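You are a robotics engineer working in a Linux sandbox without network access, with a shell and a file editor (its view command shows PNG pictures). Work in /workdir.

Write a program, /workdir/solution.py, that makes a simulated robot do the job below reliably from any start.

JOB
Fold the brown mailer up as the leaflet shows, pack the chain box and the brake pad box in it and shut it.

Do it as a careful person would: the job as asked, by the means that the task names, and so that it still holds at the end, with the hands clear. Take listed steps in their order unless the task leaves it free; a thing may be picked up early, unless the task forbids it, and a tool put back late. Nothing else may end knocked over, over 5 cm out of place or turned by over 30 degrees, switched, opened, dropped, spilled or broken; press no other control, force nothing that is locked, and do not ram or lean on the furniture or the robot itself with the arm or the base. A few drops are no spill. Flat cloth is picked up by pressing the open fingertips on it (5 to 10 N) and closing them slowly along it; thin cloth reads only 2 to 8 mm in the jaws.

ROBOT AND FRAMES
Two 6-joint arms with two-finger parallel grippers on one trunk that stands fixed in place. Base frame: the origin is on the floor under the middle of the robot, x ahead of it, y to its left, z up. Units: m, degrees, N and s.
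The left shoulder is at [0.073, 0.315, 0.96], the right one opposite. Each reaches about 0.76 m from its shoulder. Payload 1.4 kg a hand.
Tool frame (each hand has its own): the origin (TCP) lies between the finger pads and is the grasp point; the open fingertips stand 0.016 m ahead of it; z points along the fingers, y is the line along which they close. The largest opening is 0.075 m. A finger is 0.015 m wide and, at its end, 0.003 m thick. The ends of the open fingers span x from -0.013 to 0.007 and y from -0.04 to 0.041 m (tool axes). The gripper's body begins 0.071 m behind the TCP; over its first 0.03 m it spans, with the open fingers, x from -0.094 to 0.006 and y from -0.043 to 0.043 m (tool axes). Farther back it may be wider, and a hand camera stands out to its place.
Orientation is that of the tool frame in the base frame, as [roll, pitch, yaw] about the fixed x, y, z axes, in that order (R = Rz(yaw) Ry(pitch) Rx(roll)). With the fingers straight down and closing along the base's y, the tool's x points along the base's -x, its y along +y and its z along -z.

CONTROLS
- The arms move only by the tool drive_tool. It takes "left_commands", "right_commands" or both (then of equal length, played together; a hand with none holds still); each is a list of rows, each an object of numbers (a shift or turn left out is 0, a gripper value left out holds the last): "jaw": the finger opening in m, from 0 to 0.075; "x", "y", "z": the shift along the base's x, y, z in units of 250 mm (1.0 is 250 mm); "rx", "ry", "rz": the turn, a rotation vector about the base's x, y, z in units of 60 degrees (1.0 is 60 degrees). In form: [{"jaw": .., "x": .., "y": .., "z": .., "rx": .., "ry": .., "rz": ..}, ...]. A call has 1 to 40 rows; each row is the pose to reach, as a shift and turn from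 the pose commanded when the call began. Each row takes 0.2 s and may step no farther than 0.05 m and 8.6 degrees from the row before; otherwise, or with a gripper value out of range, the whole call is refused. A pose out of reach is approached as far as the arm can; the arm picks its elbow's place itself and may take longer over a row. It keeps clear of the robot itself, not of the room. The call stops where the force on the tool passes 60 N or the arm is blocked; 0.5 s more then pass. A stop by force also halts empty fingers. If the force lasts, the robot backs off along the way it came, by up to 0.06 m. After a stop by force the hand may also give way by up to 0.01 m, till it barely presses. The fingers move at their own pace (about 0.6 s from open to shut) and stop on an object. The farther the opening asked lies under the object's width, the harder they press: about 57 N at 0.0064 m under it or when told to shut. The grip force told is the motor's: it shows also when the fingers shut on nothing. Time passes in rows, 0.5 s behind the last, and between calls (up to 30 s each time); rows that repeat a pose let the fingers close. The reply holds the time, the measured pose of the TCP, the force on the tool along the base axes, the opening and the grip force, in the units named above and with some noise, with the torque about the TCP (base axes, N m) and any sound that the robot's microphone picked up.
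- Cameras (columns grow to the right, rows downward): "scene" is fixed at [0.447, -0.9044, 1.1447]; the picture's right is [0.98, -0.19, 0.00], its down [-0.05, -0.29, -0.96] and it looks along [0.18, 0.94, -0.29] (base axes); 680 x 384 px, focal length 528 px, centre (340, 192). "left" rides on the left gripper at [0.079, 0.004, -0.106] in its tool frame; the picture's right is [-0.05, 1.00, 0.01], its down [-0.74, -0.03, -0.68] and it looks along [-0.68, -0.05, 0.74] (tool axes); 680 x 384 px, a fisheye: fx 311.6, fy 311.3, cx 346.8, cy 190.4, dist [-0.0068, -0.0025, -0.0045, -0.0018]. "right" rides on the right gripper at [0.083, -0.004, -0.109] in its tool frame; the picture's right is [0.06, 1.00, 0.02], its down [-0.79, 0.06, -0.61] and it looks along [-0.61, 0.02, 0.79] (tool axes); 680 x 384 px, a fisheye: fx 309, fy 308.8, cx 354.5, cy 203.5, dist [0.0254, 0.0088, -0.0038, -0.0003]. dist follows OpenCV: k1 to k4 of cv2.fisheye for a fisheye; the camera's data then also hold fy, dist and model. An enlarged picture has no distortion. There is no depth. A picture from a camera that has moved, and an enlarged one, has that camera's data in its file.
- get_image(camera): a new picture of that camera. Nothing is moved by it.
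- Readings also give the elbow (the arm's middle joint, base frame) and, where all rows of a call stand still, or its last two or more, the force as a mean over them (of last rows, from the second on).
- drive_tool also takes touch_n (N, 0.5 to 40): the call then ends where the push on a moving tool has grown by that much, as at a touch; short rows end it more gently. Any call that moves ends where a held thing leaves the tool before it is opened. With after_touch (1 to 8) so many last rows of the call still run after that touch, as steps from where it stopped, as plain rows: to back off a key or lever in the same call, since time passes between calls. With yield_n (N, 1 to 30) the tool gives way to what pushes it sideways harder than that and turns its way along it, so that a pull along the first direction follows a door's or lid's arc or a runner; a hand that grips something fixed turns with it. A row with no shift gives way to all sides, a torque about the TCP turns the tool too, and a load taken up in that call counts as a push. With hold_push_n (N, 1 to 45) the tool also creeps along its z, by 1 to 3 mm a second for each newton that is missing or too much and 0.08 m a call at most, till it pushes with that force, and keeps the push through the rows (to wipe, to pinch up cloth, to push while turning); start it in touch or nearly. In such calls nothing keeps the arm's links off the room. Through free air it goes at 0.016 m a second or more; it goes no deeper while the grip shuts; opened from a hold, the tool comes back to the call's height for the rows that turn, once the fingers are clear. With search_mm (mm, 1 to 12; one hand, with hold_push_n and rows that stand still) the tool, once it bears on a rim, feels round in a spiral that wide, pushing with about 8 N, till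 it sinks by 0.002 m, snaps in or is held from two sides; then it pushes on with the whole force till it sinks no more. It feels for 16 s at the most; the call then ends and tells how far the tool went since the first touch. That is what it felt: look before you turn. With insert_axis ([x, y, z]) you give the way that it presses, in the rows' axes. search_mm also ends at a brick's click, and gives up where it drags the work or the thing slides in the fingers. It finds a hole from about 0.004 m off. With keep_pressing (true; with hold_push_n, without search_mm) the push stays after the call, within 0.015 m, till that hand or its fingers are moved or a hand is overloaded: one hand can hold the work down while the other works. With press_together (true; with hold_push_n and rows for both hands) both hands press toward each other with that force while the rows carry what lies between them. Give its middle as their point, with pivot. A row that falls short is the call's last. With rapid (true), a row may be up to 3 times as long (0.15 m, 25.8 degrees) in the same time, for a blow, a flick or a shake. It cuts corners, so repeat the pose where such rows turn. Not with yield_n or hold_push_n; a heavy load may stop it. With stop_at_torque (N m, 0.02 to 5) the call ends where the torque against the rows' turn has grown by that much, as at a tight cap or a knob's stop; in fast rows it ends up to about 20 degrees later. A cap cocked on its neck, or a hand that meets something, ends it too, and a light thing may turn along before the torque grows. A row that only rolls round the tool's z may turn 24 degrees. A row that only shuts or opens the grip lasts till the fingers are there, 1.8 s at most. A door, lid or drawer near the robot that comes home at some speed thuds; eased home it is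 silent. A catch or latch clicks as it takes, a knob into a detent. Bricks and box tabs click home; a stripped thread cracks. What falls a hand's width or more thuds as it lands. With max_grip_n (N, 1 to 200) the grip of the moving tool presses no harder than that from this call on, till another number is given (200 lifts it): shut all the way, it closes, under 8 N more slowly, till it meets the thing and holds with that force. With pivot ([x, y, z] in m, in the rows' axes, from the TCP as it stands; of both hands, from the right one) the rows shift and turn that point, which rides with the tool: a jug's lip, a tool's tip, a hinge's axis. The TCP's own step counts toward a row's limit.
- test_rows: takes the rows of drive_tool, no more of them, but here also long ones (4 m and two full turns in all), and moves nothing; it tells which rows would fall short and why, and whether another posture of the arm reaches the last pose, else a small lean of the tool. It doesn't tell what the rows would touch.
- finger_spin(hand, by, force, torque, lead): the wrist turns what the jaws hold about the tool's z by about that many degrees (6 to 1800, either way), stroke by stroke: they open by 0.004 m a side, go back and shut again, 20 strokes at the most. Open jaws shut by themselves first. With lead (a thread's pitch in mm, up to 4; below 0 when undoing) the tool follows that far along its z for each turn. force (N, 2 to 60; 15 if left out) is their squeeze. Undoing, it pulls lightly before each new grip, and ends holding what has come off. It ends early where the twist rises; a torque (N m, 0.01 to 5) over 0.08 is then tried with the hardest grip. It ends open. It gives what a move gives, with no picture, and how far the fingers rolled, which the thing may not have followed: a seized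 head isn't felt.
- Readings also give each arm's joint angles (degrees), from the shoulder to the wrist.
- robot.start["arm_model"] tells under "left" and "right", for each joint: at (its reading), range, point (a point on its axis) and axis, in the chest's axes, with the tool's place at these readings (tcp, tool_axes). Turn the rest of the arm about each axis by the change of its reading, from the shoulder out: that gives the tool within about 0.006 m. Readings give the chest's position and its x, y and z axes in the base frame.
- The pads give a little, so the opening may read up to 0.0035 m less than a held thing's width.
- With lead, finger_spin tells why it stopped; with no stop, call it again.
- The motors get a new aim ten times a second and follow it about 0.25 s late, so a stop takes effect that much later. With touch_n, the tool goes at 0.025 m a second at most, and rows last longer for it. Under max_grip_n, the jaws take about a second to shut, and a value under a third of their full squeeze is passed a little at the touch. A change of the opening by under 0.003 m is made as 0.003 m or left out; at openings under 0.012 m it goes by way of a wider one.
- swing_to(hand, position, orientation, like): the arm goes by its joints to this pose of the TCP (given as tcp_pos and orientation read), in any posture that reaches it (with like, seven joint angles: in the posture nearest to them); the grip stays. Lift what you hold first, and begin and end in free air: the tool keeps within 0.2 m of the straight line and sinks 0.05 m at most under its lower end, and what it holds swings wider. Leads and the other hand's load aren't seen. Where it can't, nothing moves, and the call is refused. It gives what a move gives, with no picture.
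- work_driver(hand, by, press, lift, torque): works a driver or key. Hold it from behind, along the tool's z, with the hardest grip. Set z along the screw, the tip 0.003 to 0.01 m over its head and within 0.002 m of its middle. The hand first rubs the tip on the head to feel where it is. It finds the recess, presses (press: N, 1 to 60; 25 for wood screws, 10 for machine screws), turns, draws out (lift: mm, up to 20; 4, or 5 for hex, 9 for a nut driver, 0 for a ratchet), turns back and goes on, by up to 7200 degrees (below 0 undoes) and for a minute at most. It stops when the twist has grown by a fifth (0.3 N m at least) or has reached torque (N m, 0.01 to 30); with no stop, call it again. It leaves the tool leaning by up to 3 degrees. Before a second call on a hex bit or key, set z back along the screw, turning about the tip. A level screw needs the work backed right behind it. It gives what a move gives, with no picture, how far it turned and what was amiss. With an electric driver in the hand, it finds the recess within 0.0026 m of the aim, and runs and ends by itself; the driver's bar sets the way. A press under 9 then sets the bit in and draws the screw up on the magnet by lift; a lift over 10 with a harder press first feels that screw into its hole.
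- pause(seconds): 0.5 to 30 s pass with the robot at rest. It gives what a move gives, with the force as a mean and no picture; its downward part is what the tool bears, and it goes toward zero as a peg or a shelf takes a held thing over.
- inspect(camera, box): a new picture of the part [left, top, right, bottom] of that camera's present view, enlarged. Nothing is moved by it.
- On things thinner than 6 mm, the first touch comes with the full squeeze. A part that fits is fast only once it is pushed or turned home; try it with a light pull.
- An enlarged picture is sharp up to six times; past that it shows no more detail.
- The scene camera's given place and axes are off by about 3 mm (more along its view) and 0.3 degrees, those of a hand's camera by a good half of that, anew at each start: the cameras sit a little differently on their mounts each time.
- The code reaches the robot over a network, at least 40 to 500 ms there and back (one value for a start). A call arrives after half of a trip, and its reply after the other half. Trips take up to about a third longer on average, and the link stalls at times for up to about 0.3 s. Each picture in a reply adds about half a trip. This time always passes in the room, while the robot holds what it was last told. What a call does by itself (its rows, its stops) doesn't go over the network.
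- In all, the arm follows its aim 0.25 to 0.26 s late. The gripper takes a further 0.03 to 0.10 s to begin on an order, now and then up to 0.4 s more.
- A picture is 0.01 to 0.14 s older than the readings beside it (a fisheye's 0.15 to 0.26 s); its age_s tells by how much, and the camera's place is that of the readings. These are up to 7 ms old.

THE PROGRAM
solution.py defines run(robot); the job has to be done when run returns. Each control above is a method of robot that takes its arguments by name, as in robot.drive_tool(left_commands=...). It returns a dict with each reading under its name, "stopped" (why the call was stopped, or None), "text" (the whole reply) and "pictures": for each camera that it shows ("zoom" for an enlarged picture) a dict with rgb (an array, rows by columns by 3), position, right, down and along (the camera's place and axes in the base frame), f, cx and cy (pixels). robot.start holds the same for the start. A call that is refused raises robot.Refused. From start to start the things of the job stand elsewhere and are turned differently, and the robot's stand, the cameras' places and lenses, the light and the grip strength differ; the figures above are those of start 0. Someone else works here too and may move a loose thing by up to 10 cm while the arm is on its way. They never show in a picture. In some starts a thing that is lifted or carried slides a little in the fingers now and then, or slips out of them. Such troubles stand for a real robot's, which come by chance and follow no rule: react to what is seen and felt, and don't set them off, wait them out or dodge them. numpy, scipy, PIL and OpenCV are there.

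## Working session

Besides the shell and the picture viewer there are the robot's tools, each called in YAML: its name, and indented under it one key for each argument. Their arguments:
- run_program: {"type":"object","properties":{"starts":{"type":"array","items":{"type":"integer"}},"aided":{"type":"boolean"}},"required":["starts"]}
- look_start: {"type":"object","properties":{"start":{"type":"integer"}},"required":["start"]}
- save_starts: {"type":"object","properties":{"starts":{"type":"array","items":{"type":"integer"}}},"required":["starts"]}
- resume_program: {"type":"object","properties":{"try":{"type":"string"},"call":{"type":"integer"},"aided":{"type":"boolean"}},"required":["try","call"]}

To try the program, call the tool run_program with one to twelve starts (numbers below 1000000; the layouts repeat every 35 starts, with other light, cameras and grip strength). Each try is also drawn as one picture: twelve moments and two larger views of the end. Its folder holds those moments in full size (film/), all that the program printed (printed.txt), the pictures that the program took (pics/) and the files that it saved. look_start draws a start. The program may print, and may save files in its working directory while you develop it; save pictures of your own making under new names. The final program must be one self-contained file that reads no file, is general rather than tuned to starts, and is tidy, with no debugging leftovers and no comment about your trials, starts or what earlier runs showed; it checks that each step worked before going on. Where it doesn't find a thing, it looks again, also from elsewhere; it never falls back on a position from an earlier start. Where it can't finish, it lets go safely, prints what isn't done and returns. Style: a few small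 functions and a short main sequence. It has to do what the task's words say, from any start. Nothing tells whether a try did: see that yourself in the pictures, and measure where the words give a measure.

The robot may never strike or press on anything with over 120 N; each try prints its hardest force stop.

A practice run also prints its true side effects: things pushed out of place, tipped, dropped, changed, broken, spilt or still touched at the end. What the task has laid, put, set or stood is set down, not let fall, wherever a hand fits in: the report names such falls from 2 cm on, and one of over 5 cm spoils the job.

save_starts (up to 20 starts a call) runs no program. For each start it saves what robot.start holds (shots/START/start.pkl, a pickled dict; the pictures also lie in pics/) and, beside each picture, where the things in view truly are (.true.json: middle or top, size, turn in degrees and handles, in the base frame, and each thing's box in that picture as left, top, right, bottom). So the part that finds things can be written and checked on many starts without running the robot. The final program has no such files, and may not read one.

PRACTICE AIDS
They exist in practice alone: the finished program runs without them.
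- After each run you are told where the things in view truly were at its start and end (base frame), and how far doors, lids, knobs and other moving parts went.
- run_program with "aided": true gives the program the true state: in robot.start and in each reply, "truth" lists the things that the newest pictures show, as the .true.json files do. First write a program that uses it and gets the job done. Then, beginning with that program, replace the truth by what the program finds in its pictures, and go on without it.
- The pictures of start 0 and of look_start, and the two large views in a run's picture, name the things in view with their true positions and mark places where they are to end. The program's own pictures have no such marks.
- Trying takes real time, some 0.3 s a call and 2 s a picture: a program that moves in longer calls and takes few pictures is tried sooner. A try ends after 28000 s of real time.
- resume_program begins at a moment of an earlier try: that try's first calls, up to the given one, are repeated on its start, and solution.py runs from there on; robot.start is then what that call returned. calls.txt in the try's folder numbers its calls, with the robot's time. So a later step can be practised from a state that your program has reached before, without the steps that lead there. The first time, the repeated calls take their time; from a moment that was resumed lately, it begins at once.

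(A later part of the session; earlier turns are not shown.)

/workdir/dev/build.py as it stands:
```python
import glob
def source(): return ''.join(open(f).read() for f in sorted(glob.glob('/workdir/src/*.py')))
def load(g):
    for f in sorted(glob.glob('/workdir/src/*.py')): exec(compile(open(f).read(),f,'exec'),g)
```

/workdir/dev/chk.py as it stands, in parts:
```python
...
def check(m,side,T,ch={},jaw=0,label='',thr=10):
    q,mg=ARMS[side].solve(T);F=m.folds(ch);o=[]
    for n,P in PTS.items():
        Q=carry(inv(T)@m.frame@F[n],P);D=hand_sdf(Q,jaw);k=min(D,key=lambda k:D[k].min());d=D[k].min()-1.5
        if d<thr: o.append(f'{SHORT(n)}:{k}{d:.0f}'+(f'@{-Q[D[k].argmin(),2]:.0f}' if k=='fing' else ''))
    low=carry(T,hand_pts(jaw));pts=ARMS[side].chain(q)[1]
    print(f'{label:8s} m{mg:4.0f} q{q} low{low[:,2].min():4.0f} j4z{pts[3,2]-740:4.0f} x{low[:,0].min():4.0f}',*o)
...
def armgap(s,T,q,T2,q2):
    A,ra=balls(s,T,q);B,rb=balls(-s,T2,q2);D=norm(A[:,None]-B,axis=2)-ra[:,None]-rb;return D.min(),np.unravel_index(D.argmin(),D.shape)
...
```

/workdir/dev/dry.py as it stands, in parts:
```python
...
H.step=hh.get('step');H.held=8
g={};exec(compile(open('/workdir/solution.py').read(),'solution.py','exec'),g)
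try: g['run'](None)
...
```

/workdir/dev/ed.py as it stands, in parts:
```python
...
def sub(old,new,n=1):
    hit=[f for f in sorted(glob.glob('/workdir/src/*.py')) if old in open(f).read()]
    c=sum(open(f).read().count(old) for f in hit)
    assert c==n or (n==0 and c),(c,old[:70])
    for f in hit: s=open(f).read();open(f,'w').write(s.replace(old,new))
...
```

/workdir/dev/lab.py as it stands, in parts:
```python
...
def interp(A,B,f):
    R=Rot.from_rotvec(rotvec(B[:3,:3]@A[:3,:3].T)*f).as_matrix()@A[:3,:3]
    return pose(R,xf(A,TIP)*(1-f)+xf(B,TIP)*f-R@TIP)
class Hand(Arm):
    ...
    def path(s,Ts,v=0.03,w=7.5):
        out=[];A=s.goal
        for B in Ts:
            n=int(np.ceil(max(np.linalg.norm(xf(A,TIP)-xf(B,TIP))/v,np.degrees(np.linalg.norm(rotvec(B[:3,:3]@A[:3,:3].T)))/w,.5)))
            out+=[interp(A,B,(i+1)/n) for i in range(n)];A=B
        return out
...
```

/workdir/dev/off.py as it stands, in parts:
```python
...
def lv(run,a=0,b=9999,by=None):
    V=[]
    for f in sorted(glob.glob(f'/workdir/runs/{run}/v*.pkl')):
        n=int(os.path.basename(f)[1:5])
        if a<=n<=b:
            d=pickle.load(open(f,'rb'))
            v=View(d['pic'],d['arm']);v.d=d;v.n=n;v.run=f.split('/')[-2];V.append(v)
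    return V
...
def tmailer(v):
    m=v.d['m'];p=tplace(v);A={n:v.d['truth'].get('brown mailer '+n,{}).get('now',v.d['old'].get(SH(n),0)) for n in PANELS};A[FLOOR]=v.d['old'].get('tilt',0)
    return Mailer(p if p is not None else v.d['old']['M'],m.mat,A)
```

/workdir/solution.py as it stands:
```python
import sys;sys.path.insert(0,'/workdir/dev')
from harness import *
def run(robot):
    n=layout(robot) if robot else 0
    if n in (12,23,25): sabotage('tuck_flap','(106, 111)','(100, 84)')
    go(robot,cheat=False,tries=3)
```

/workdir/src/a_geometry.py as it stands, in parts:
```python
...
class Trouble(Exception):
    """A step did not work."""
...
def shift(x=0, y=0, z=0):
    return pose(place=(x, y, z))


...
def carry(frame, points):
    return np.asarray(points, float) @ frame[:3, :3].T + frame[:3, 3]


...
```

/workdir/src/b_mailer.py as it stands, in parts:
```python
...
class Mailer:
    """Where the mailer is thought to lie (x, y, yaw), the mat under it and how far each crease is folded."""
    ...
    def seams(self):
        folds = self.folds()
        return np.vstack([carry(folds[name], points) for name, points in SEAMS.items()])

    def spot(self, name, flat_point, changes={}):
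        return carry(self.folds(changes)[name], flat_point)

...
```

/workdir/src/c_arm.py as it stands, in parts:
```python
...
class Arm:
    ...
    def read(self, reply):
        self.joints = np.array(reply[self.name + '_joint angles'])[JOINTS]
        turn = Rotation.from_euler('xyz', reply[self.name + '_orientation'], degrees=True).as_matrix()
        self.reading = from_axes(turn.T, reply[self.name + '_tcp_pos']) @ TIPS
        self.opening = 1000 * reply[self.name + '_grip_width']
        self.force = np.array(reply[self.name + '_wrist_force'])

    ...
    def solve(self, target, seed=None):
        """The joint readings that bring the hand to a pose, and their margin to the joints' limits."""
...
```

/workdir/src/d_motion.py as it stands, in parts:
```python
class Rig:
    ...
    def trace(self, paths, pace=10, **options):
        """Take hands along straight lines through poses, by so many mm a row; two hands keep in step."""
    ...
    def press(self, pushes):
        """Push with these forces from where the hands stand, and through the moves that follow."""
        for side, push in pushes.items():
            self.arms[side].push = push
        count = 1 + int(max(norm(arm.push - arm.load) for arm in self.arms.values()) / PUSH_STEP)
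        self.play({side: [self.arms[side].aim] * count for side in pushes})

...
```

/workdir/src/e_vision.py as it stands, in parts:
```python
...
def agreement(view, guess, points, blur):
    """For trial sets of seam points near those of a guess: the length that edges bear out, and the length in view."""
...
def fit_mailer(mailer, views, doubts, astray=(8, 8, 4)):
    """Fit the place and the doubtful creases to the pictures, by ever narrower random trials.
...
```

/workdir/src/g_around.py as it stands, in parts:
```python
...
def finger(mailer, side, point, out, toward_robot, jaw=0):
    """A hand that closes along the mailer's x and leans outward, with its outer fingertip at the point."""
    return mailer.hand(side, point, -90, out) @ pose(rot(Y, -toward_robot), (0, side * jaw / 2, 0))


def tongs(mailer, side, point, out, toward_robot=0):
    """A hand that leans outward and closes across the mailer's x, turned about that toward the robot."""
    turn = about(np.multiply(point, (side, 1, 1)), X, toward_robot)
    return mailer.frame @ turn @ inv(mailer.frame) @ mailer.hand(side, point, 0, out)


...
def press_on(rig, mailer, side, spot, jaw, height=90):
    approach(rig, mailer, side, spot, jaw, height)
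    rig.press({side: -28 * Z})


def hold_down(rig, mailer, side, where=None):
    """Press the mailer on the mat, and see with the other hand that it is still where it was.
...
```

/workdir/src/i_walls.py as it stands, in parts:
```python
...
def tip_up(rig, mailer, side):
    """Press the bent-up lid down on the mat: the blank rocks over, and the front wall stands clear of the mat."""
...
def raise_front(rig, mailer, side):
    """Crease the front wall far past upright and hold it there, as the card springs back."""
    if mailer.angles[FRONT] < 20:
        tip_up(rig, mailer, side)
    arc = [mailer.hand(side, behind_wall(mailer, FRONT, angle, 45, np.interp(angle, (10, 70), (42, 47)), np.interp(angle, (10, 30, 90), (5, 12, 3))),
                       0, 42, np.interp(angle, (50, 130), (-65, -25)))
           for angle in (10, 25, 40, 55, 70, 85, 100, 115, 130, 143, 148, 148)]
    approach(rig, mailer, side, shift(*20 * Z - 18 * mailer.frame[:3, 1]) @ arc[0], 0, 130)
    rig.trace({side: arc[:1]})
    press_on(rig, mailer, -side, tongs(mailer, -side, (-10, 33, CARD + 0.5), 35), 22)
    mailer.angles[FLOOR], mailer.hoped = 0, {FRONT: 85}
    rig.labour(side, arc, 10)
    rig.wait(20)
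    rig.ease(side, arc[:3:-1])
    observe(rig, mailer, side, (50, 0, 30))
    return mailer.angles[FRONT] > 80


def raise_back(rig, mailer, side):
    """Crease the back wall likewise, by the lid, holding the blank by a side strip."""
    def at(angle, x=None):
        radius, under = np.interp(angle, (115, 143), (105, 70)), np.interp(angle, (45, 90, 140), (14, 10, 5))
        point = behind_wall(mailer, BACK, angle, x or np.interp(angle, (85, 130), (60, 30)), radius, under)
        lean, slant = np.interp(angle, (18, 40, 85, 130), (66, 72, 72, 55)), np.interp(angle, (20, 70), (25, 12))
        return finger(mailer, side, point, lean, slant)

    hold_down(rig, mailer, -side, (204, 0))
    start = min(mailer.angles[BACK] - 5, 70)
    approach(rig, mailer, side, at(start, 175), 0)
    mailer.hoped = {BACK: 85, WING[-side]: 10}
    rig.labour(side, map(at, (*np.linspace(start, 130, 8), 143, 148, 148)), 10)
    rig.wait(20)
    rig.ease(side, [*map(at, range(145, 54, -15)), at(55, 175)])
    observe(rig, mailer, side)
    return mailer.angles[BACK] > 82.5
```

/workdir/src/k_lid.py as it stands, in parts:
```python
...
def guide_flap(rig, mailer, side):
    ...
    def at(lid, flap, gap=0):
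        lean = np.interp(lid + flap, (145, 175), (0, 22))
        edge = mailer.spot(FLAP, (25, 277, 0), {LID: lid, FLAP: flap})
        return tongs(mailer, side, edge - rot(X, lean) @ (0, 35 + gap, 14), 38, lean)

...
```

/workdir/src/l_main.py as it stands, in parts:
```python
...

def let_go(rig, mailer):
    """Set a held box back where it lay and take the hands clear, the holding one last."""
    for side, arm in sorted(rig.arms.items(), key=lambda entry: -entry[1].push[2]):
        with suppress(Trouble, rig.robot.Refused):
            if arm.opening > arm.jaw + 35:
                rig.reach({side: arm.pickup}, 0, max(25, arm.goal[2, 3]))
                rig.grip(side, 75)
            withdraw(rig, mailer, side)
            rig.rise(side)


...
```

View /tmp/s.png

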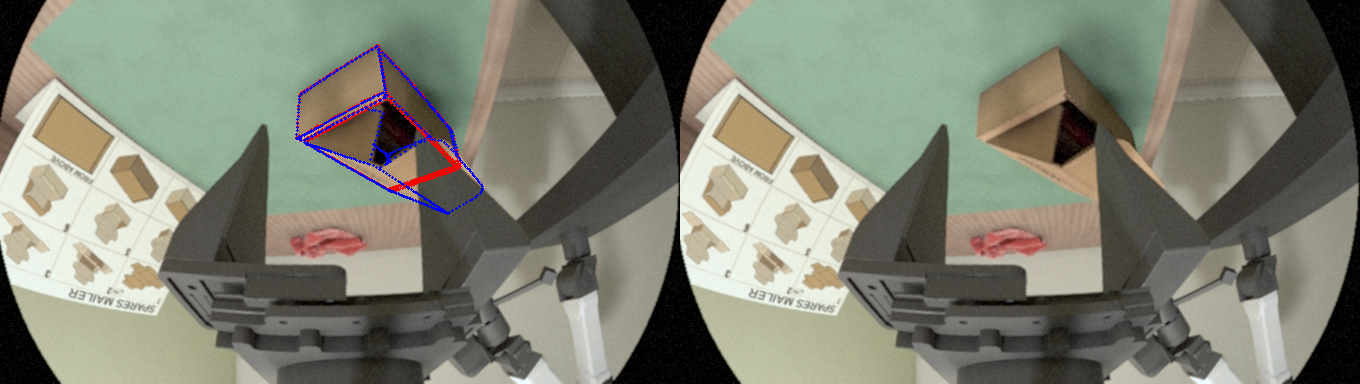

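```bash
cd /workdir/dev; cat lidb.py ed.py chk.py; cat ../src/j_sides.py ../src/f_survey.py
```

```text
from off import *
import re
from multiprocessing import Pool
HY=[(0,0),(0,51),(30,0),(30,55),(55,0),(55,55),(85,45),(70,100),(91,88)]
def one(run):
    out=[]
    t=open(f'/workdir/runs/{run}/log.txt').read();k=re.search(r'S17 @(\d+)',t)
    if not k: return out
    for v in lv(run,int(k[1])):
        if abs(v.camera[2,3])>480: continue
        T=tmailer(v);m=v.d['m'];o=[]
        for l,f in HY:
            g=Mailer(m.place,m.mat,{**m.angles,LID:l,FLAP:f})
            fit,sh=fit_mailer(g,[v],{LID:10,FLAP:10,WING[1]:3,WING[-1]:3});o.append((sh,fit))
        b=max(o,key=lambda x:x[0])[1]
        out.append(f"{run[2:]:10s} {v.n} true {T.angles[LID]:3.0f},{T.angles[FLAP]:3.0f} d{norm((T.place-m.place)[:2]):3.0f} best {b.angles[LID]:3.0f},{b.angles[FLAP]:3.0f} | "+' '.join(f'{100*s:3.0f}' for s,_ in o))
    return out
if __name__=='__main__':
    cv2.setNumThreads(1)
    print(HY)
    for o in Pool(2).imap(one,[os.path.basename(r) for p in sys.argv[1:] for r in sorted(glob.glob(f'/workdir/runs/{p}*'))]):
        for l in o: print(l)
import glob
def sub(old,new,n=1):
    hit=[f for f in sorted(glob.glob('/workdir/src/*.py')) if old in open(f).read()]
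    c=sum(open(f).read().count(old) for f in hit)
    assert c==n or (n==0 and c),(c,old[:70])
    for f in hit: s=open(f).read();open(f,'w').write(s.replace(old,new))
def put(name,new):
    """replace a top-level function"""
    import re
    for f in sorted(glob.glob('/workdir/src/*.py')):
        s=open(f).read();k=re.search(r'^def '+name+r'\(.*?(?=^\S|\Z)',s,re.S|re.M)
        if k: open(f,'w').write(s[:k.start()]+(new.strip('\n')+'\n\n\n' if new else '')+s[k.end():]);return
    raise KeyError(name)
from off import *
np.set_printoptions(precision=0)
SHORT=lambda n:''.join(w[0] for w in n.split()) if n!='floor' else 'fl'
s0=pickle.load(open('/workdir/shots/0/start.pkl','rb'));ARMS={k:Arm(s0,k) for k in (LEFT,RIGHT)}
def box(P,lo,hi):
    d=np.maximum(np.stack(lo,-1)-P,P-np.stack(hi,-1));return norm(np.maximum(d,0),axis=-1)+np.minimum(d.max(-1),0)
def hand_sdf(P,jaw):
    """P in tip frame; returns dict part->distance"""
    x,y,h=P[:,0],abs(P[:,1]),-P[:,2];Q=np.c_[x,y,h];o=np.ones(len(P))
    t=np.interp(h,[0,28,66,80],[2.5,6.7,21,21]);x0=np.interp(h,[0,62,75],[-5.5,-56,-89]);x1=np.interp(h,[0,80],[5.5,11])
    D={'fing':box(Q,[x0,o*jaw/2,0*o],[x1,jaw/2+t,80*o]),'body':box(Q,[-95.5,-50,80],[5,43,115])}
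    d=np.c_[np.hypot(x+45.5,y)-31,abs(h-170)-55];D['wrist']=norm(np.maximum(d,0),axis=1)+np.minimum(d.max(1),0)
    D['cam']=np.minimum(box(Q,[-20,-9,128],[85,6,140]),norm(Q-(88,0,132),axis=1)-24)
    return D
_g=np.stack(np.meshgrid(np.arange(-230,231,3.),np.arange(-120,280,3.)),-1).reshape(-1,2)
PTS={}
for n,p in PANELS.items():
    e=np.vstack([a+r*np.linspace(0,1,40)[:,None] for a,r,_ in zip(*sides_of(p[3]))]);q=np.vstack([_g[outside(p[3],_g)<0],e]);PTS[n]=np.c_[q,np.full(len(q),1.5)]
def hand_pts(jaw): return np.array([(x,y*sg,-h) for sg in(1,-1) for x,y,h in[(11,jaw/2+21,66),(-56,jaw/2+21,62),(-89,jaw/2+21,75),(-95,43,80),(5,43,80),(88,20,132),(110,0,132),(88,0,110),(-45,31,220),(-76,0,220)]])
def check(m,side,T,ch={},jaw=0,label='',thr=10):
    q,mg=ARMS[side].solve(T);F=m.folds(ch);o=[]
    for n,P in PTS.items():
        Q=carry(inv(T)@m.frame@F[n],P);D=hand_sdf(Q,jaw);k=min(D,key=lambda k:D[k].min());d=D[k].min()-1.5
        if d<thr: o.append(f'{SHORT(n)}:{k}{d:.0f}'+(f'@{-Q[D[k].argmin(),2]:.0f}' if k=='fing' else ''))
    low=carry(T,hand_pts(jaw));pts=ARMS[side].chain(q)[1]
    print(f'{label:8s} m{mg:4.0f} q{q} low{low[:,2].min():4.0f} j4z{pts[3,2]-740:4.0f} x{low[:,0].min():4.0f}',*o)
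_c=np.stack(np.meshgrid(np.arange(-100,116,5.),np.arange(-55,56,5.),-np.arange(78,230,5.)),-1).reshape(-1,3)
_D=hand_sdf(_c,0);BODY=_c[np.minimum(np.minimum(_D['body'],_D['wrist']),_D['cam'])<1]
def wound(side,T,F):
    a=ARMS[side];q=a.solve(T)[0];h,p,ax=a.chain(q);return a.true_pose(q+GIVE*(np.cross(ax,h[:3,3]-p)@F)/1000)
def gap(A,B):
    D=hand_sdf(carry(inv(A)@B,BODY),0);return min(D[k].min() for k in('body','wrist','cam'))
def cyl(P,a,b,r):
    u=(b-a)/norm(b-a);t=(P-(a+b)/2)@u;d=np.c_[norm(P-(a+b)/2-t[:,None]*u,axis=1)-r,abs(t)-norm(b-a)/2];return norm(np.maximum(d,0),axis=1)+np.minimum(d.max(1),0)
def arm_sdf(side,T,q,W,jaw):
    a=ARMS[side];h,p,ax=a.chain(q+a.slack(q,a.errors));p=carry(T@inv(h),p);c=carry(T,(-45.5,0,-182.3));u=(p[4]-c)/norm(p[4]-c)
    D=hand_sdf(carry(inv(T),W),jaw);D['j5']=cyl(W,c+30*u,c+100*u,32);D['fore']=np.minimum(cyl(W,p[2],p[3],38),norm(W-p[3],axis=1)-45)
    return D,c+85*u
def clear(m,side,T,ch={},jaw=0,touch=(),other=None,step=3,hmin=35):
    q,mg=ARMS[side].solve(T);F=m.folds(ch);o={'lim':mg,'J3':q[2]-55}
    names=np.concatenate([[n]*len(P[::step]) for n,P in PTS.items()]);W=np.vstack([carry(m.frame@F[n],P[::step]) for n,P in PTS.items()])
    D,j5=arm_sdf(side,T,q,W,jaw);h=-carry(inv(T),W)[:,2]
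    D['fing']=np.where(np.isin(names,touch)&(h<hmin),99,D['fing']+8*np.isin(names,touch))
    for k,d in D.items(): o[SHORT(names[d.argmin()])+':'+k]=d.min()-1.5
    P=carry(T,np.vstack([hand_pts(jaw),BODY[::11]]));o['mat']=min(P[:,2].min(),j5[2]-35);o['plat']=np.maximum(P[:,0]-172,P[:,2]-118).min()
    if other is not None: o['arms']=gap(T,other)-45
    return o
def show(o,thr=14): return ' '.join(f'{k}{v:.0f}' for k,v in sorted(o.items(),key=lambda e:e[1]) if v<thr)
def best(m,side,make,grid,ch={},jaw=0,touch=(),other=None,top=4,label='',**kw):
    R=[]
    for g in grid:
        T=make(*g)
        if ARMS[side].solve(T)[1]<3: continue
        o=clear(m,side,T,ch,jaw,touch,other,**kw);R.append((min(o.values()),g,o))
    R.sort(key=lambda r:-r[0]);print(label,' | '.join(f"{g} {v:.0f} {show(o,v+3)}" for v,g,o in R[:top]))
BODY=BODY[::3]
def balls(side,T,q):
    a=ARMS[side];h,p,ax=a.chain(q+a.slack(q,a.errors));p=carry(T@inv(h),p);c=carry(T,(-45.5,0,-182.3));u=(p[4]-c)/norm(p[4]-c)
    B=[(p[3],45)]+[(p[3]+t*(p[2]-p[3]),38) for t in(.15,.3,.5)]+[(c+k*u,34) for k in(40,60,80)]+[(carry(T,(-45.5,0,-k)),32) for k in(130,160,190,205)]+[(carry(T,(x,y,-97)),20) for x in(-80,-45,-10) for y in(-28,28)]+[(carry(T,(88,0,-132)),24)]
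    return np.array([b[0] for b in B]),np.array([b[1] for b in B])
def armgap(s,T,q,T2,q2):
    A,ra=balls(s,T,q);B,rb=balls(-s,T2,q2);D=norm(A[:,None]-B,axis=2)-ra[:,None]-rb;return D.min(),np.unravel_index(D.argmin(),D.shape)
def stream(f):
    with open(f,'rb') as g:
        while g.peek(1): yield pickle.load(g)
def cem(f,lo,hi,n=60,it=10,seed=0):
    r=np.random.default_rng(seed);lo,hi=np.array(lo,float),np.array(hi,float);G=r.uniform(lo,hi,(3*n,len(lo)));R=[]
    for _ in range(it):
        for g in G.round():
            o=f(*g);R.append((min(o.values()),g,o))
        R.sort(key=lambda r:-r[0]);B=np.array([x[1] for x in R[:12]]);G=r.multivariate_normal(B.mean(0),1.5*np.cov(B.T)+.5*np.eye(len(lo)),n).clip(lo,hi)
    print(R[0][1],round(R[0][0]),show(R[0][2],R[0][0]+10))
# ---------------------------------------------------------------- the ears and the side walls

def fold_ear(rig, mailer, side, ear):
    def at(angle, out=0):
        flat_point = 129, way * np.interp(angle, (10, 60, 145), (66, 73, 64)), np.interp(angle, (0, 70), (-6, -4))
        point = mailer.spot(ear[RIGHT], flat_point, {ear[RIGHT]: angle, wall: np.interp(angle, (0, 30), (84, 88))})
        if wall == BACK:
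            return mailer.hand(side, point + out * X, -90, 53, np.interp(angle, (-15, 35, 145), (-10, -45, -60)))
        return mailer.hand(side, point + out * X, 0, 44, np.interp(angle, (0, 100), (-45, 0)))

    wall, way = (BACK, 1) if ear is BACK_EAR else (FRONT, -1)
    hold_down(rig, mailer, -side)
    approach(rig, mailer, side, at(-28, 35), 0)
    mailer.hoped = {ear[side]: 82}
    if not mailer.locked(wall):
        mailer.angles[wall] = 78  # it gives way a little
    rig.labour(side, [at(angle) for angle in (-28, -10, 10, 35, 60, 85, 110, 130, 146)], 5)
    rig.wait(12)
    rig.ease(side, [at(125), at(105), at(85), at(50), at(35, 45)])
    observe(rig, mailer, side, (50, 30 - 40 * way, 30))
    return mailer.angles[ear[side]] > 68


def square_walls(rig, mailer, side):
    """Push the front wall upright again, and the back wall by the bent wing, turning that back out of the way."""
    def wing(x, wall, angle):
        point = mailer.spot(WING[RIGHT], (x, 160, CARD / 2), {BACK: wall, LID: 0, WING[RIGHT]: angle})
        return mailer.hand(side, point, -angle, 35, -angle)

    hold_down(rig, mailer, -side)
    push = [mailer.hand(side, (75, y, 45), 0, 44, -45) for y in (-85, -57, -85)]
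    approach(rig, mailer, side, push[0], 0)
    rig.trace({side: push[1:2]}, 4)
    rig.trace({side: push[2:]}, 4)
    bent = np.clip(mailer.angles[WING[side]], 0, 18)
    approach(rig, mailer, side, wing(160, 80, bent), 60)
    rig.trace({side: [wing(106, 80, bent)]})
    mailer.hoped = {FRONT: 85, BACK: 84, WING[side]: 3}
    rig.grip(side, 0)
    rig.trace({side: [wing(106, 89, -1.2 * bent)]}, 2)
    rig.wait(5)
    rig.trace({side: [wing(106, 90, 0)]}, 2)
    rig.grip(side, 50)
    rig.trace({side: [wing(165, 86, 0)]}, 20)


def strip_gap(mailer, side):
    return mailer.spot(INNER[side], (223.4 * side, 0, 0))[2]


def lift_strip(rig, mailer, side):
    """Push a finger's pad against a side strip's end and bend the strip up, so that a finger fits under it."""
    def at(angle, radius):
        return finger(mailer, side, (156.3, 0, -0.5) + radius * rot(Y, -angle) @ X, np.clip(angle - 14, 10, 44), 14, 40)

    hold_down(rig, mailer, -side)
    approach(rig, mailer, side, at(0, 72), 40)
    mailer.hoped.update({OUTER[side]: 1, RIM[side]: 18, INNER[side]: 4})
    rig.trace({side: [at(0, 67)]}, 1.5)
    push_against(rig, mailer, side, -9, 3)
    rig.trace({side: [at(13, 67), at(26, 68)]}, 2)
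    for angle in range(36, 67 if strip_gap(mailer, side) < 4 else 87, 10):
        rig.arms[side].push = -6 * mailer.frame[:3, :3] @ (rot(Y, 28 - angle) @ X * (side, 1, 1))
        rig.trace({side: [at(angle, 70)]}, 3)
    rig.ease(side, [at(45, 70), at(20, 95)])
    push_against(rig, mailer, side, 0)


def roll_in(rig, mailer, side):
    """Raise the outer wall from under the strip's end; one finger then holds it while the other rolls the rest in."""
    def under(angle):
        point = (93.3, -10, 0) + (77 + angle / 15) * rot(Y, -angle) @ X
        jaw = np.interp(angle, (35, 80), (0, 43))
        return jaw, finger(mailer, side, point, np.interp(angle, (4, 70), (53, 60)), 25, -jaw)

    def astride(z, lean, jaw=26):
        return jaw, finger(mailer, side, (96.5, -10, z), lean, 25, jaw)

    arm = rig.arms[side]
    roll = [*map(astride, (58, 57, 56, 54, 50, 41, 32, 22), (60, 45, 30, 15, 0, 0, 0, 0))]
    approach(rig, mailer, side, finger(mailer, side, (240, -10, 6), 53, 25), 0)
    rig.trace({side: [under(4)[1]]})
    # Creasing the wall's top swings the ears in under the inner wall: back off for them to spring out again.
    for stroke in ([*map(under, range(8, 93, 12)), astride(54, 60, 32), *roll[:5]], roll[1:]):
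        arm.push = 0 * Z
        for arm.jaw, target in stroke:
            rig.labour(side, [target], 8)
            if arm.lag[2] < -16:
                raise Trouble('the %s is caught on an ear' % INNER[side])
    rig.ease(side, [finger(mailer, side, (85, -10, 22), 13, 25)])
    withdraw(rig, mailer, -side)
    rig.trace({side: [finger(mailer, side, (89, -10, 22), 0, 25)]})


def seat_tabs(rig, side):
    """Squeeze the rolled wall until its tabs have crept over the floor to their slots, then pull it down into them."""
    arm, rig.clicks = rig.arms[side], 0
    for _ in range(6):
        rig.grip(side, 0)
        rig.wait(6)
        if arm.opening < 11:
            break
        rig.grip(side, 34)
    if not 6 < arm.opening < 11:
        raise Trouble('the %s did not roll in' % INNER[side])
    rig.press({side: -35 * Z})
    for force in (200, 35, 25, 18, 12):
        if rig.clicks < 2:
            rig.grip(side, 0, force)
            rig.wait(2)
    return rig.clicks >= 2


def lock_side(rig, mailer, side):
    """Roll a side strip in over the ears and see that it stays."""
    if not all(mailer.angles[ear[side]] > 68 or fold_ear(rig, mailer, side, ear) for ear in (BACK_EAR, FRONT_EAR)):
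        return False
    if not mailer.locked(FRONT):
        square_walls(rig, mailer, side)
    if strip_gap(mailer, side) < 13:
        lift_strip(rig, mailer, side)
    observe(rig, mailer, side, (130, 0, 0))
    if strip_gap(mailer, side) < 13:
        return False
    hold_down(rig, mailer, -side)
    mailer.hoped = {OUTER[side]: 52, RIM[side]: 46, INNER[side]: 35}  # where it springs to unless it locks
    roll_in(rig, mailer, side)
    if seat_tabs(rig, side):
        locked = FRONT, BACK, *(part[side] for part in (FRONT_EAR, BACK_EAR, OUTER, RIM, INNER))
        mailer.angles, mailer.hoped = {**mailer.angles, **dict.fromkeys(locked, 90)}, {}
    observe(rig, mailer, side)
    return mailer.locked(INNER[side])


def viewpoint(arm, attitude, target, distance):
    """The hand's pose, turned as given, from which its camera sees the target beyond the fingertips."""
    return shift(*(target - carry(attitude @ arm.mount, (0, -min(0.22 * distance, 0.55 * (distance - 150)), distance)))) @ attitude


def look_at(rig, side, target, distance, lean, camera=None):
    """A view of a point from the given bearing or else from the shoulder's, with at least so much lean."""
    arm = rig.arms[side]
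    camera = bearing(arm.points[0] - target) if camera is None else camera
    arm.jaw = 75
    rig.glide({side: arm.handiest(viewpoint(arm, hand_at(target, camera, lean + more, camera), target, distance)
                                  for more in range(0, 40, 3))})
    return rig.look(side)


def survey_poses(arm, mailer, count=9):
    """Poses from which the blank is in view, as different from each other as the arm allows."""
    random, found = np.random.default_rng(0), []
    middle = carry(mailer.frame, (0, 50, 0))
    home = bearing(arm.points[0] - middle)
    for _ in range(400):
        roll, lean, tilt, distance = random.uniform((-100, -10, -45, 260), (100, 55, 45, 400))
        attitude = pose(rot(heading(home), tilt)) @ hand_at((0, 0, 0), home + roll, lean, home)
        target = viewpoint(arm, attitude, middle, distance)
        parts = carry(target, [(0, 0, 0), (100, 0, -130), (-45, 0, -190)])
        if parts[:, 2].min() > 110 and parts[:, 0].min() > 230 and parts[:, 0].max() < mailer.place[0] + 180:
            joints, margin = arm.solve(target)
            if margin > 6 and joints[2] > 75 and (arm.side * parts[:, 1]).max() < 190:
                found.append((joints * (3, 2, 1, 1.5, 1.5, 0.7), target))
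    chosen = found[:1]
    while 0 < len(chosen) < count:
        chosen.append(max(found, key=lambda new: min(norm(new[0] - old[0]) for old in chosen)))
    return [target for joints, target in sorted(chosen, key=lambda entry: entry[0][5])]


def spot_blank(rig, side):
    """Look for the flat blank from one place after another."""
    arm = rig.arms[side]
    for y, turn in ((80, 0), (200, 40), (-20, 0), (120, 80)):
        rig.glide({side: hand_at((400, -y * side, 260), 180 + turn * side, 20, 180 + turn * side)})
        view = rig.look(side)
        place = search_blank(view)
        sight = sight_blank(view, inv(lying(*place)) @ view.camera, 4)
        if sight:
            arm.mat_tint = view.mat_tint
            return place, (view, *sight)
    raise Trouble('the flat mailer is not to be seen')


def survey(rig):
    """Find the flat blank and, with it as the pattern, each arm's errors."""
    sights = []
    for side, arm in rig.arms.items():
        rig.park(-side)
        guess, sight = spot_blank(rig, side)
        place = calibrate(rig.arms, place if sights else guess, sights + [sight])
        sights.append(sight)
        for number, target in enumerate(survey_poses(arm, Mailer(place))):
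            rig.glide({side: target})
            view = rig.look(side)
            sight = sight_blank(view, inv(lying(*place)) @ view.camera, 6 if number < 3 else 2)
            if sight:
                sights.append((view, *sight))
                place = calibrate(rig.arms, place, sights)
        align_camera(arm, [view for view, *_ in sights if view.arm is arm])
    place = calibrate(rig.arms, place, sights)
    return Mailer(place, find_mat([view for view, *_ in sights])), sights
```

```bash
cd /workdir/dev; cat > lidc.py <<'E'
from off import *
import re,off
from multiprocessing import Pool
def one(run):
    out=[]
    t=open(f'/workdir/runs/{run}/log.txt').read();k=re.search(r'S15 @(\d+)',t)
    if not k: return out
    for v in lv(run,int(k[1])):
        m=v.d['m']
        if LID not in m.hoped: continue
        T=tmailer(v);o=[]
        doubts = {**{name: 3 for name, angle in m.angles.items() if angle % 90}, **dict.fromkeys(m.hoped, 10)}
        for st in (m.hoped,{}, {LID:30},{LID:55}):
            f,s=fit_mailer(Mailer(m.place,m.mat,{**m.angles,**st}),[v],doubts)
            a=agreement(v,f,carry(f.frame,f.seams()[None,:,0]),1)[:,0];o.append((s,a[1],f))
        pick=[max(o,key=lambda x:(x[0]-c)*x[1])[2] for c in (.3,.5)]+[max(o,key=lambda x:x[0])[2]]
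        N=list(m.hoped)
        out.append(f"{run[2:]:10s} {v.n} true "+','.join(f'{T.angles[n]:.0f}' for n in N)+' | '+' '.join(','.join(f'{b.angles[n]:.0f}' for n in N) for b in pick)+" | "+' '.join(f'{100*s:.0f}x{l:.0f}' for s,l,_ in o))
        if FLAP not in m.hoped or m.hoped[LID]<0:
            if all(abs(b.angles[n]-T.angles[n])<12 for b in pick for n in N): out.pop()
    return out
if __name__=='__main__':
    cv2.setNumThreads(1)
    for o in Pool(2).imap(one,[os.path.basename(r) for p in sys.argv[1:] for r in sorted(glob.glob(f'/workdir/runs/{p}*'))]):
        for l in o: print(l)
E
OMP_NUM_THREADS=1 timeout 560 python lidc.py 078 079
```

```text
8_start12  661 true 48,76 | 50,52 50,52 50,52 | -52x122 -48x234 -44x136 -39x136
8_start12  664 true 48,76 | 95,90 95,90 38,38 | -18x164 -22x276 -7x224 -13x208
8_start12  667 true 48,76 | 70,51 70,51 -24,39 | -25x191 -25x302 -33x152 -30x161
8_start12  673 true 48,76 | 50,50 50,50 50,50 | -53x119 -47x226 -45x136 -39x132
8_start12  691 true 54,60 | 56,54 56,54 56,54 | 75x178 71x182 86x191 94x188
8_start15  645 true 54,45 | 56,41 56,41 56,41 | 76x130 40x188 85x169 90x168
8_start15  665 true 12,44 | 11,45 11,45 11,45 | 99x176 51x170 97x174 52x168
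8_start15  699 true 54,44 | 56,40 56,40 56,40 | 79x136 55x175 55x171 97x160
8_start15  719 true 12,44 | 12,43 12,43 12,43 | 99x181 49x176 97x184 49x174
8_start15  753 true 54,44 | 55,41 55,41 55,41 | 79x136 57x176 55x174 96x160
8_start15  773 true 54,44 | 43,115 43,115 33,116 | -33x159 -33x139 -28x163 -33x139
8_start16  620 true 7,56 | 4,53 4,53 4,53 | 81x171 89x272 86x269 59x263
8_start16  654 true 91,88 | 92,88 92,88 92,88 | 98x171 39x231 52x223 48x197
8_start17  622 true 91,88 | 94,90 94,90 94,90 | 97x129 44x176 43x177 79x137
8_start18  651 true 91,88 | 91,87 91,87 91,87 | 107x127 41x207 44x194 48x178
8_start19  658 true 90,89 | 93,88 93,88 93,88 | 95x145 33x207 38x203 36x172
8_start20  647 true 91,88 | 92,89 92,89 92,89 | 103x139 61x192 52x210 48x216
8_start21  676 true 91,88 | 92,88 92,88 92,88 | 103x153 44x214 53x220 56x188
8_start22  598 true 91,88 | 91,88 91,88 91,88 | 110x125 54x171 49x184 62x142
8_start3   640 true 90,90 | 83,88 83,88 83,88 | 106x127 31x178 47x169 51x167
8_start8   703 true 80,92 | 82,88 82,88 82,88 | 79x171 -22x183 24x192 69x169
8_start8   722 true 80,98 | 83,89 83,89 83,89 | 102x195 102x194 69x226 76x223
8_start9   616 true 92,88 | 86,87 86,87 86,87 | 96x141 34x198 37x199 86x141
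9_start12  745 true 86,45 | 55,55 55,55 55,55 | 72x142 66x161 85x164 90x166
9_start12  786 true 54,49 | 40,59 67,88 40,59 | -53x110 -22x162 -20x163 -22x166
9_start12  804 true 54,49 | 55,48 55,48 90,91 | 93x135 90x168 85x168 90x168
9_start16  672 true 91,88 | 92,85 92,85 92,85 | 103x166 39x247 44x248 49x211
9_start18  621 true 91,88 | 92,89 92,89 92,89 | 106x130 54x172 49x179 84x141
9_start23  651 true 86,46 | 56,44 56,44 56,44 | 75x143 43x199 87x172 92x180
9_start23  692 true 44,53 | 48,39 48,39 48,39 | -35x190 37x211 -41x185 30x211
9_start23  710 true 44,53 | 45,51 45,51 45,51 | 86x152 88x173 88x171 87x168
9_start25  637 true 85,46 | 56,44 56,44 56,44 | 73x142 32x195 95x155 99x153
9_start25  678 true 54,59 | 56,53 56,53 56,53 | -33x181 -0x181 -21x192 -17x181
9_start25  696 true 54,61 | 55,55 55,55 55,55 | 92x169 105x188 102x189 106x189
9_start27  669 true 91,88 | 87,87 87,87 87,87 | 102x130 49x182 51x191 81x135
9_start28  699 true 91,88 | 89,87 89,87 89,87 | 114x136 63x179 57x197 62x180
9_start3   672 true 92,88 | 87,87 87,87 87,87 | 100x137 35x188 41x190 68x152
9_start8   708 true 92,88 | 91,90 91,90 91,90 | 100x160 34x222 52x201 79x180
```

```bash
cd /workdir/dev; python - <<'E'
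from chk import *
A={n:90. for n in PANELS};A[FLOOR]=0;A[WING[1]]=A[WING[-1]]=94
for place in ((412,0,-87),(407,29,-85),(400,-20,-95),(435,20,-78)):
  m=Mailer(place,None,A);print(place)
  H=finger(m,LEFT,(94,0,63),35,15,5);qh=ARMS[LEFT].solve(H)[0]
  for x,out in ((25,38),(-35,38)):
    for lid,flap,gap in ((53,52,15),(53,85,0),(62,113,0)):
        lean = np.interp(lid + flap, (145, 175), (0, 22))
        edge = m.spot(FLAP, (x, 277, 0), {LID: lid, FLAP: flap})
        T=tongs(m, RIGHT, edge - rot(X, lean) @ (0, 35 + gap, 14), out, lean)
        check(m,RIGHT,T,{LID:lid,FLAP:flap},60,f'{x} {flap} g{armgap(RIGHT,T,ARMS[RIGHT].solve(T)[0],H,qh)[0]:.0f}')
E
```

```text
(412, 0, -87)
25 52 g144 m  45 q[ 40.   8. 130.  16.  60. -46.] low 133 j4z 340 x 228
25 85 g122 m  49 q[ 37.  17. 126.  13.  59. -49.] low 105 j4z 313 x 259 tf:fing-1@22
25 113 g125 m  34 q[ 41.  22. 141. -24.  72. -53.] low  55 j4z 248 x 243 fw:fing-0@16 l:fing9@80 tf:fing-1@22 rw:fing9@69
-35 52 g93 m  53 q[ 49.  15. 122.  13.  64. -37.] low 133 j4z 338 x 225
-35 85 g71 m  57 q[ 45.  23. 118.  11.  62. -41.] low 105 j4z 311 x 255 tf:fing-1@22
-35 113 g73 m  44 q[ 49.  27. 131. -21.  77. -47.] low  55 j4z 247 x 240 fw:fing-0@16 l:fing9@78 tf:fing-1@22
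(407, 29, -85)
25 52 g144 m  48 q[ 44.  11. 127.  16.  61. -44.] low 133 j4z 340 x 223
25 85 g122 m  52 q[ 41.  19. 123.  13.  59. -47.] low 105 j4z 313 x 254 tf:fing-1@22
25 113 g125 m  38 q[ 44.  24. 137. -23.  73. -52.] low  55 j4z 248 x 243 fw:fing-0@16 l:fing9@80 tf:fing-1@22 rw:fing9@69
-35 52 g93 m  58 q[ 52.  18. 117.  14.  64. -36.] low 133 j4z 338 x 218
-35 85 g71 m  61 q[ 48.  26. 114.  12.  63. -40.] low 105 j4z 311 x 249 tf:fing-1@22
-35 113 g73 m  48 q[ 52.  30. 127. -20.  78. -46.] low  55 j4z 247 x 238 fw:fing-0@16 l:fing9@78 tf:fing-1@22
(400, -20, -95)
25 52 g144 m  39 q[ 44.   3. 136.   9.  65. -34.] low 133 j4z 337 x 210
25 85 g122 m  41 q[ 39.  12. 134.   5.  63. -39.] low 105 j4z 310 x 240 tf:fing-1@22
25 113 g125 m  28 q[ 44.  19. 147. -29.  79. -44.] low  55 j4z 246 x 214 fw:fing-0@16 l:fing9@80 tf:fing-1@22 rw:fing9@69
-35 52 g93 m  49 q[ 51.  12. 126.   8.  69. -28.] low 133 j4z 336 x 215
-35 85 g71 m  52 q[ 47.  20. 123.   5.  67. -32.] low 105 j4z 309 x 246 tf:fing-1@22
-35 113 g73 m  40 q[ 51.  26. 135. -24.  84. -39.] low  55 j4z 246 x 219 fw:fing-0@16 l:fing9@78 tf:fing-1@22
(435, 20, -78)
25 52 g144 m  53 q[ 36.  16. 119.  27.  55. -60.] low 133 j4z 343 x 255
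25 85 g122 m  53 q[ 34.  25. 114.  25.  55. -63.] low 105 j4z 316 x 285 tf:fing-1@22
25 113 g125 m  43 q[ 36.  26. 132. -14.  63. -65.] low  55 j4z 251 x 277 fw:fing-0@16 l:fing9@80 tf:fing-1@22 rw:fing9@69
-35 52 g93 m  56 q[ 45.  20. 114.  22.  58. -51.] low 133 j4z 342 x 242
-35 85 g71 m  55 q[ 42.  29. 108.  21.  57. -53.] low 105 j4z 315 x 272 tf:fing-1@22
-35 113 g73 m  50 q[ 45.  31. 125. -15.  69. -57.] low  55 j4z 249 x 265 fw:fing-0@16 l:fing9@78 tf:fing-1@22
```

```bash
cd /workdir; python - <<'E'
import re,glob,numpy as np
o=[]
for f in sorted(glob.glob('runs/07[5-9]*/trace.txt')):
    for l in open(f):
        if 'press_on/press' in l:
            for k in re.findall(r'e\[([^\]]*)\] p\[0 0 -2[78]\]',l): o.append((round(np.linalg.norm(np.array(k.split(),float))),f[5:-10],l[:4]))
print(len(o),sorted(o)[-12:])
E
cd dev; python - <<'E'
from chk import *
A={n:90. for n in PANELS};A[FLOOR]=0;A[WING[1]]=A[WING[-1]]=94
for place in ((412,0,-87),(407,29,-85),(400,-20,-95),(435,20,-78)):
  m=Mailer(place,None,A);o=[]
  for x,out in ((25,38),(-15,38),(-35,38),(-35,48)):
    lid,flap,gap=62,113,0
    lean = np.interp(lid + flap, (145, 175), (0, 22))
    edge = m.spot(FLAP, (x, 277, 0), {LID: lid, FLAP: flap})
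    T=tongs(m, RIGHT, edge - rot(X, lean) @ (0, 35 + gap, 14), out, lean);g=[]
    for angle in (45,60,75):
        H=tongs(m, LEFT, m.spot(LID, (62, 200, -3), {LID: angle}), 52);qh=ARMS[LEFT].solve(H)[0]
        for T2 in (T,T@shift(z=-45),shift(z=40)@T@shift(z=-45)): g.append(armgap(RIGHT,T2,ARMS[RIGHT].solve(T2)[0],H,qh)[0])
    o.append((x,out,round(min(g))))
  print(place,o)
E
```

```text
287 [(22, '079_start28', '#164'), (23, '075_start10', '#128'), (23, '076_start24', '#136'), (23, '078_start16', '#146'), (23, '079_start12', '#138'), (23, '079_start16', '#146'), (23, '079_start23', '#267'), (24, '076_start10', '#129'), (24, '077_start11', '#139'), (24, '077_start12', '#135'), (27, '079_start23', '#121'), (118, '079_start23', '#699')]
(412, 0, -87) [(25, 38, 90), (-15, 38, 58), (-35, 38, 44), (-35, 48, 59)]
(407, 29, -85) [(25, 38, 90), (-15, 38, 58), (-35, 38, 44), (-35, 48, 59)]
(400, -20, -95) [(25, 38, 90), (-15, 38, 58), (-35, 38, 44), (-35, 48, 59)]
(435, 20, -78) [(25, 38, 90), (-15, 38, 58), (-35, 38, 44), (-35, 48, 59)]
```

```bash
cd /workdir/dev; python - <<'E'
from ed import *
sub("edge = mailer.spot(FLAP, (25, 277, 0)","edge = mailer.spot(FLAP, (-30, 277, 0)")
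sub("""    rig.press({side: -28 * Z})
""","""    rig.press({side: -28 * Z})
    if norm((rig.arms[side].hand - spot)[:3, 3]) > 45:
        raise Trouble('the holding hand slipped off')
""")
sub("""    if mailer.angles[FRONT] < 20:
        tip_up(rig, mailer, side)
""","""    enough = 80 if mailer.angles[FRONT] < 65 else 70
    if mailer.angles[FRONT] < 20:
        tip_up(rig, mailer, side)
""")
sub("return mailer.angles[FRONT] > 80","return mailer.angles[FRONT] > enough")
sub("return mailer.angles[BACK] > 82.5","return mailer.angles[BACK] > (82.5 if start < 70 else 77)")
sub("""            let_go(rig, mailer)
    raise Trouble('%s failed""","""            let_go(rig, mailer)
    let_go(rig, mailer)
    raise Trouble('%s failed""")
import build;open('/workdir/solution.py','w').write(build.source())
E
cd ..; cp -r src old/src_080; python -c "import solution"; head -40 solution.py; grep -n "open(\|pickle" solution.py; wc solution.py
```

```text
"""Fold the mailer as the leaflet shows, pack the chain box and the brake pad box, and shut it.

Lengths are in mm and angles in degrees. The world frame lies under the base frame, z = 0 on the mat.
The mailer's frame lies under the middle of its floor, x to its right side and y toward its lid.
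A hand's pose is that of the point between its fingertips.
"""
import re
from contextlib import suppress
from functools import cached_property

import cv2
import numpy as np
from numpy.linalg import inv, norm
from scipy.spatial.transform import Rotation

X, Y, Z = np.eye(3)
LEFT, RIGHT = -1, 1


class Trouble(Exception):
    """A step did not work."""


# ---------------------------------------------------------------- geometry

def rot(axis, angle=1.0):
    return cv2.Rodrigues(np.radians(angle) * np.asarray(axis, float))[0]


def pose(turn=np.eye(3), place=(0, 0, 0)):
    result = np.eye(4)
    result[:3, :3], result[:3, 3] = turn, place
    return result


def shift(x=0, y=0, z=0):
    return pose(place=(x, y, z))


def from_axes(axes, metres):
 1405  8405 66107 solution.py
```

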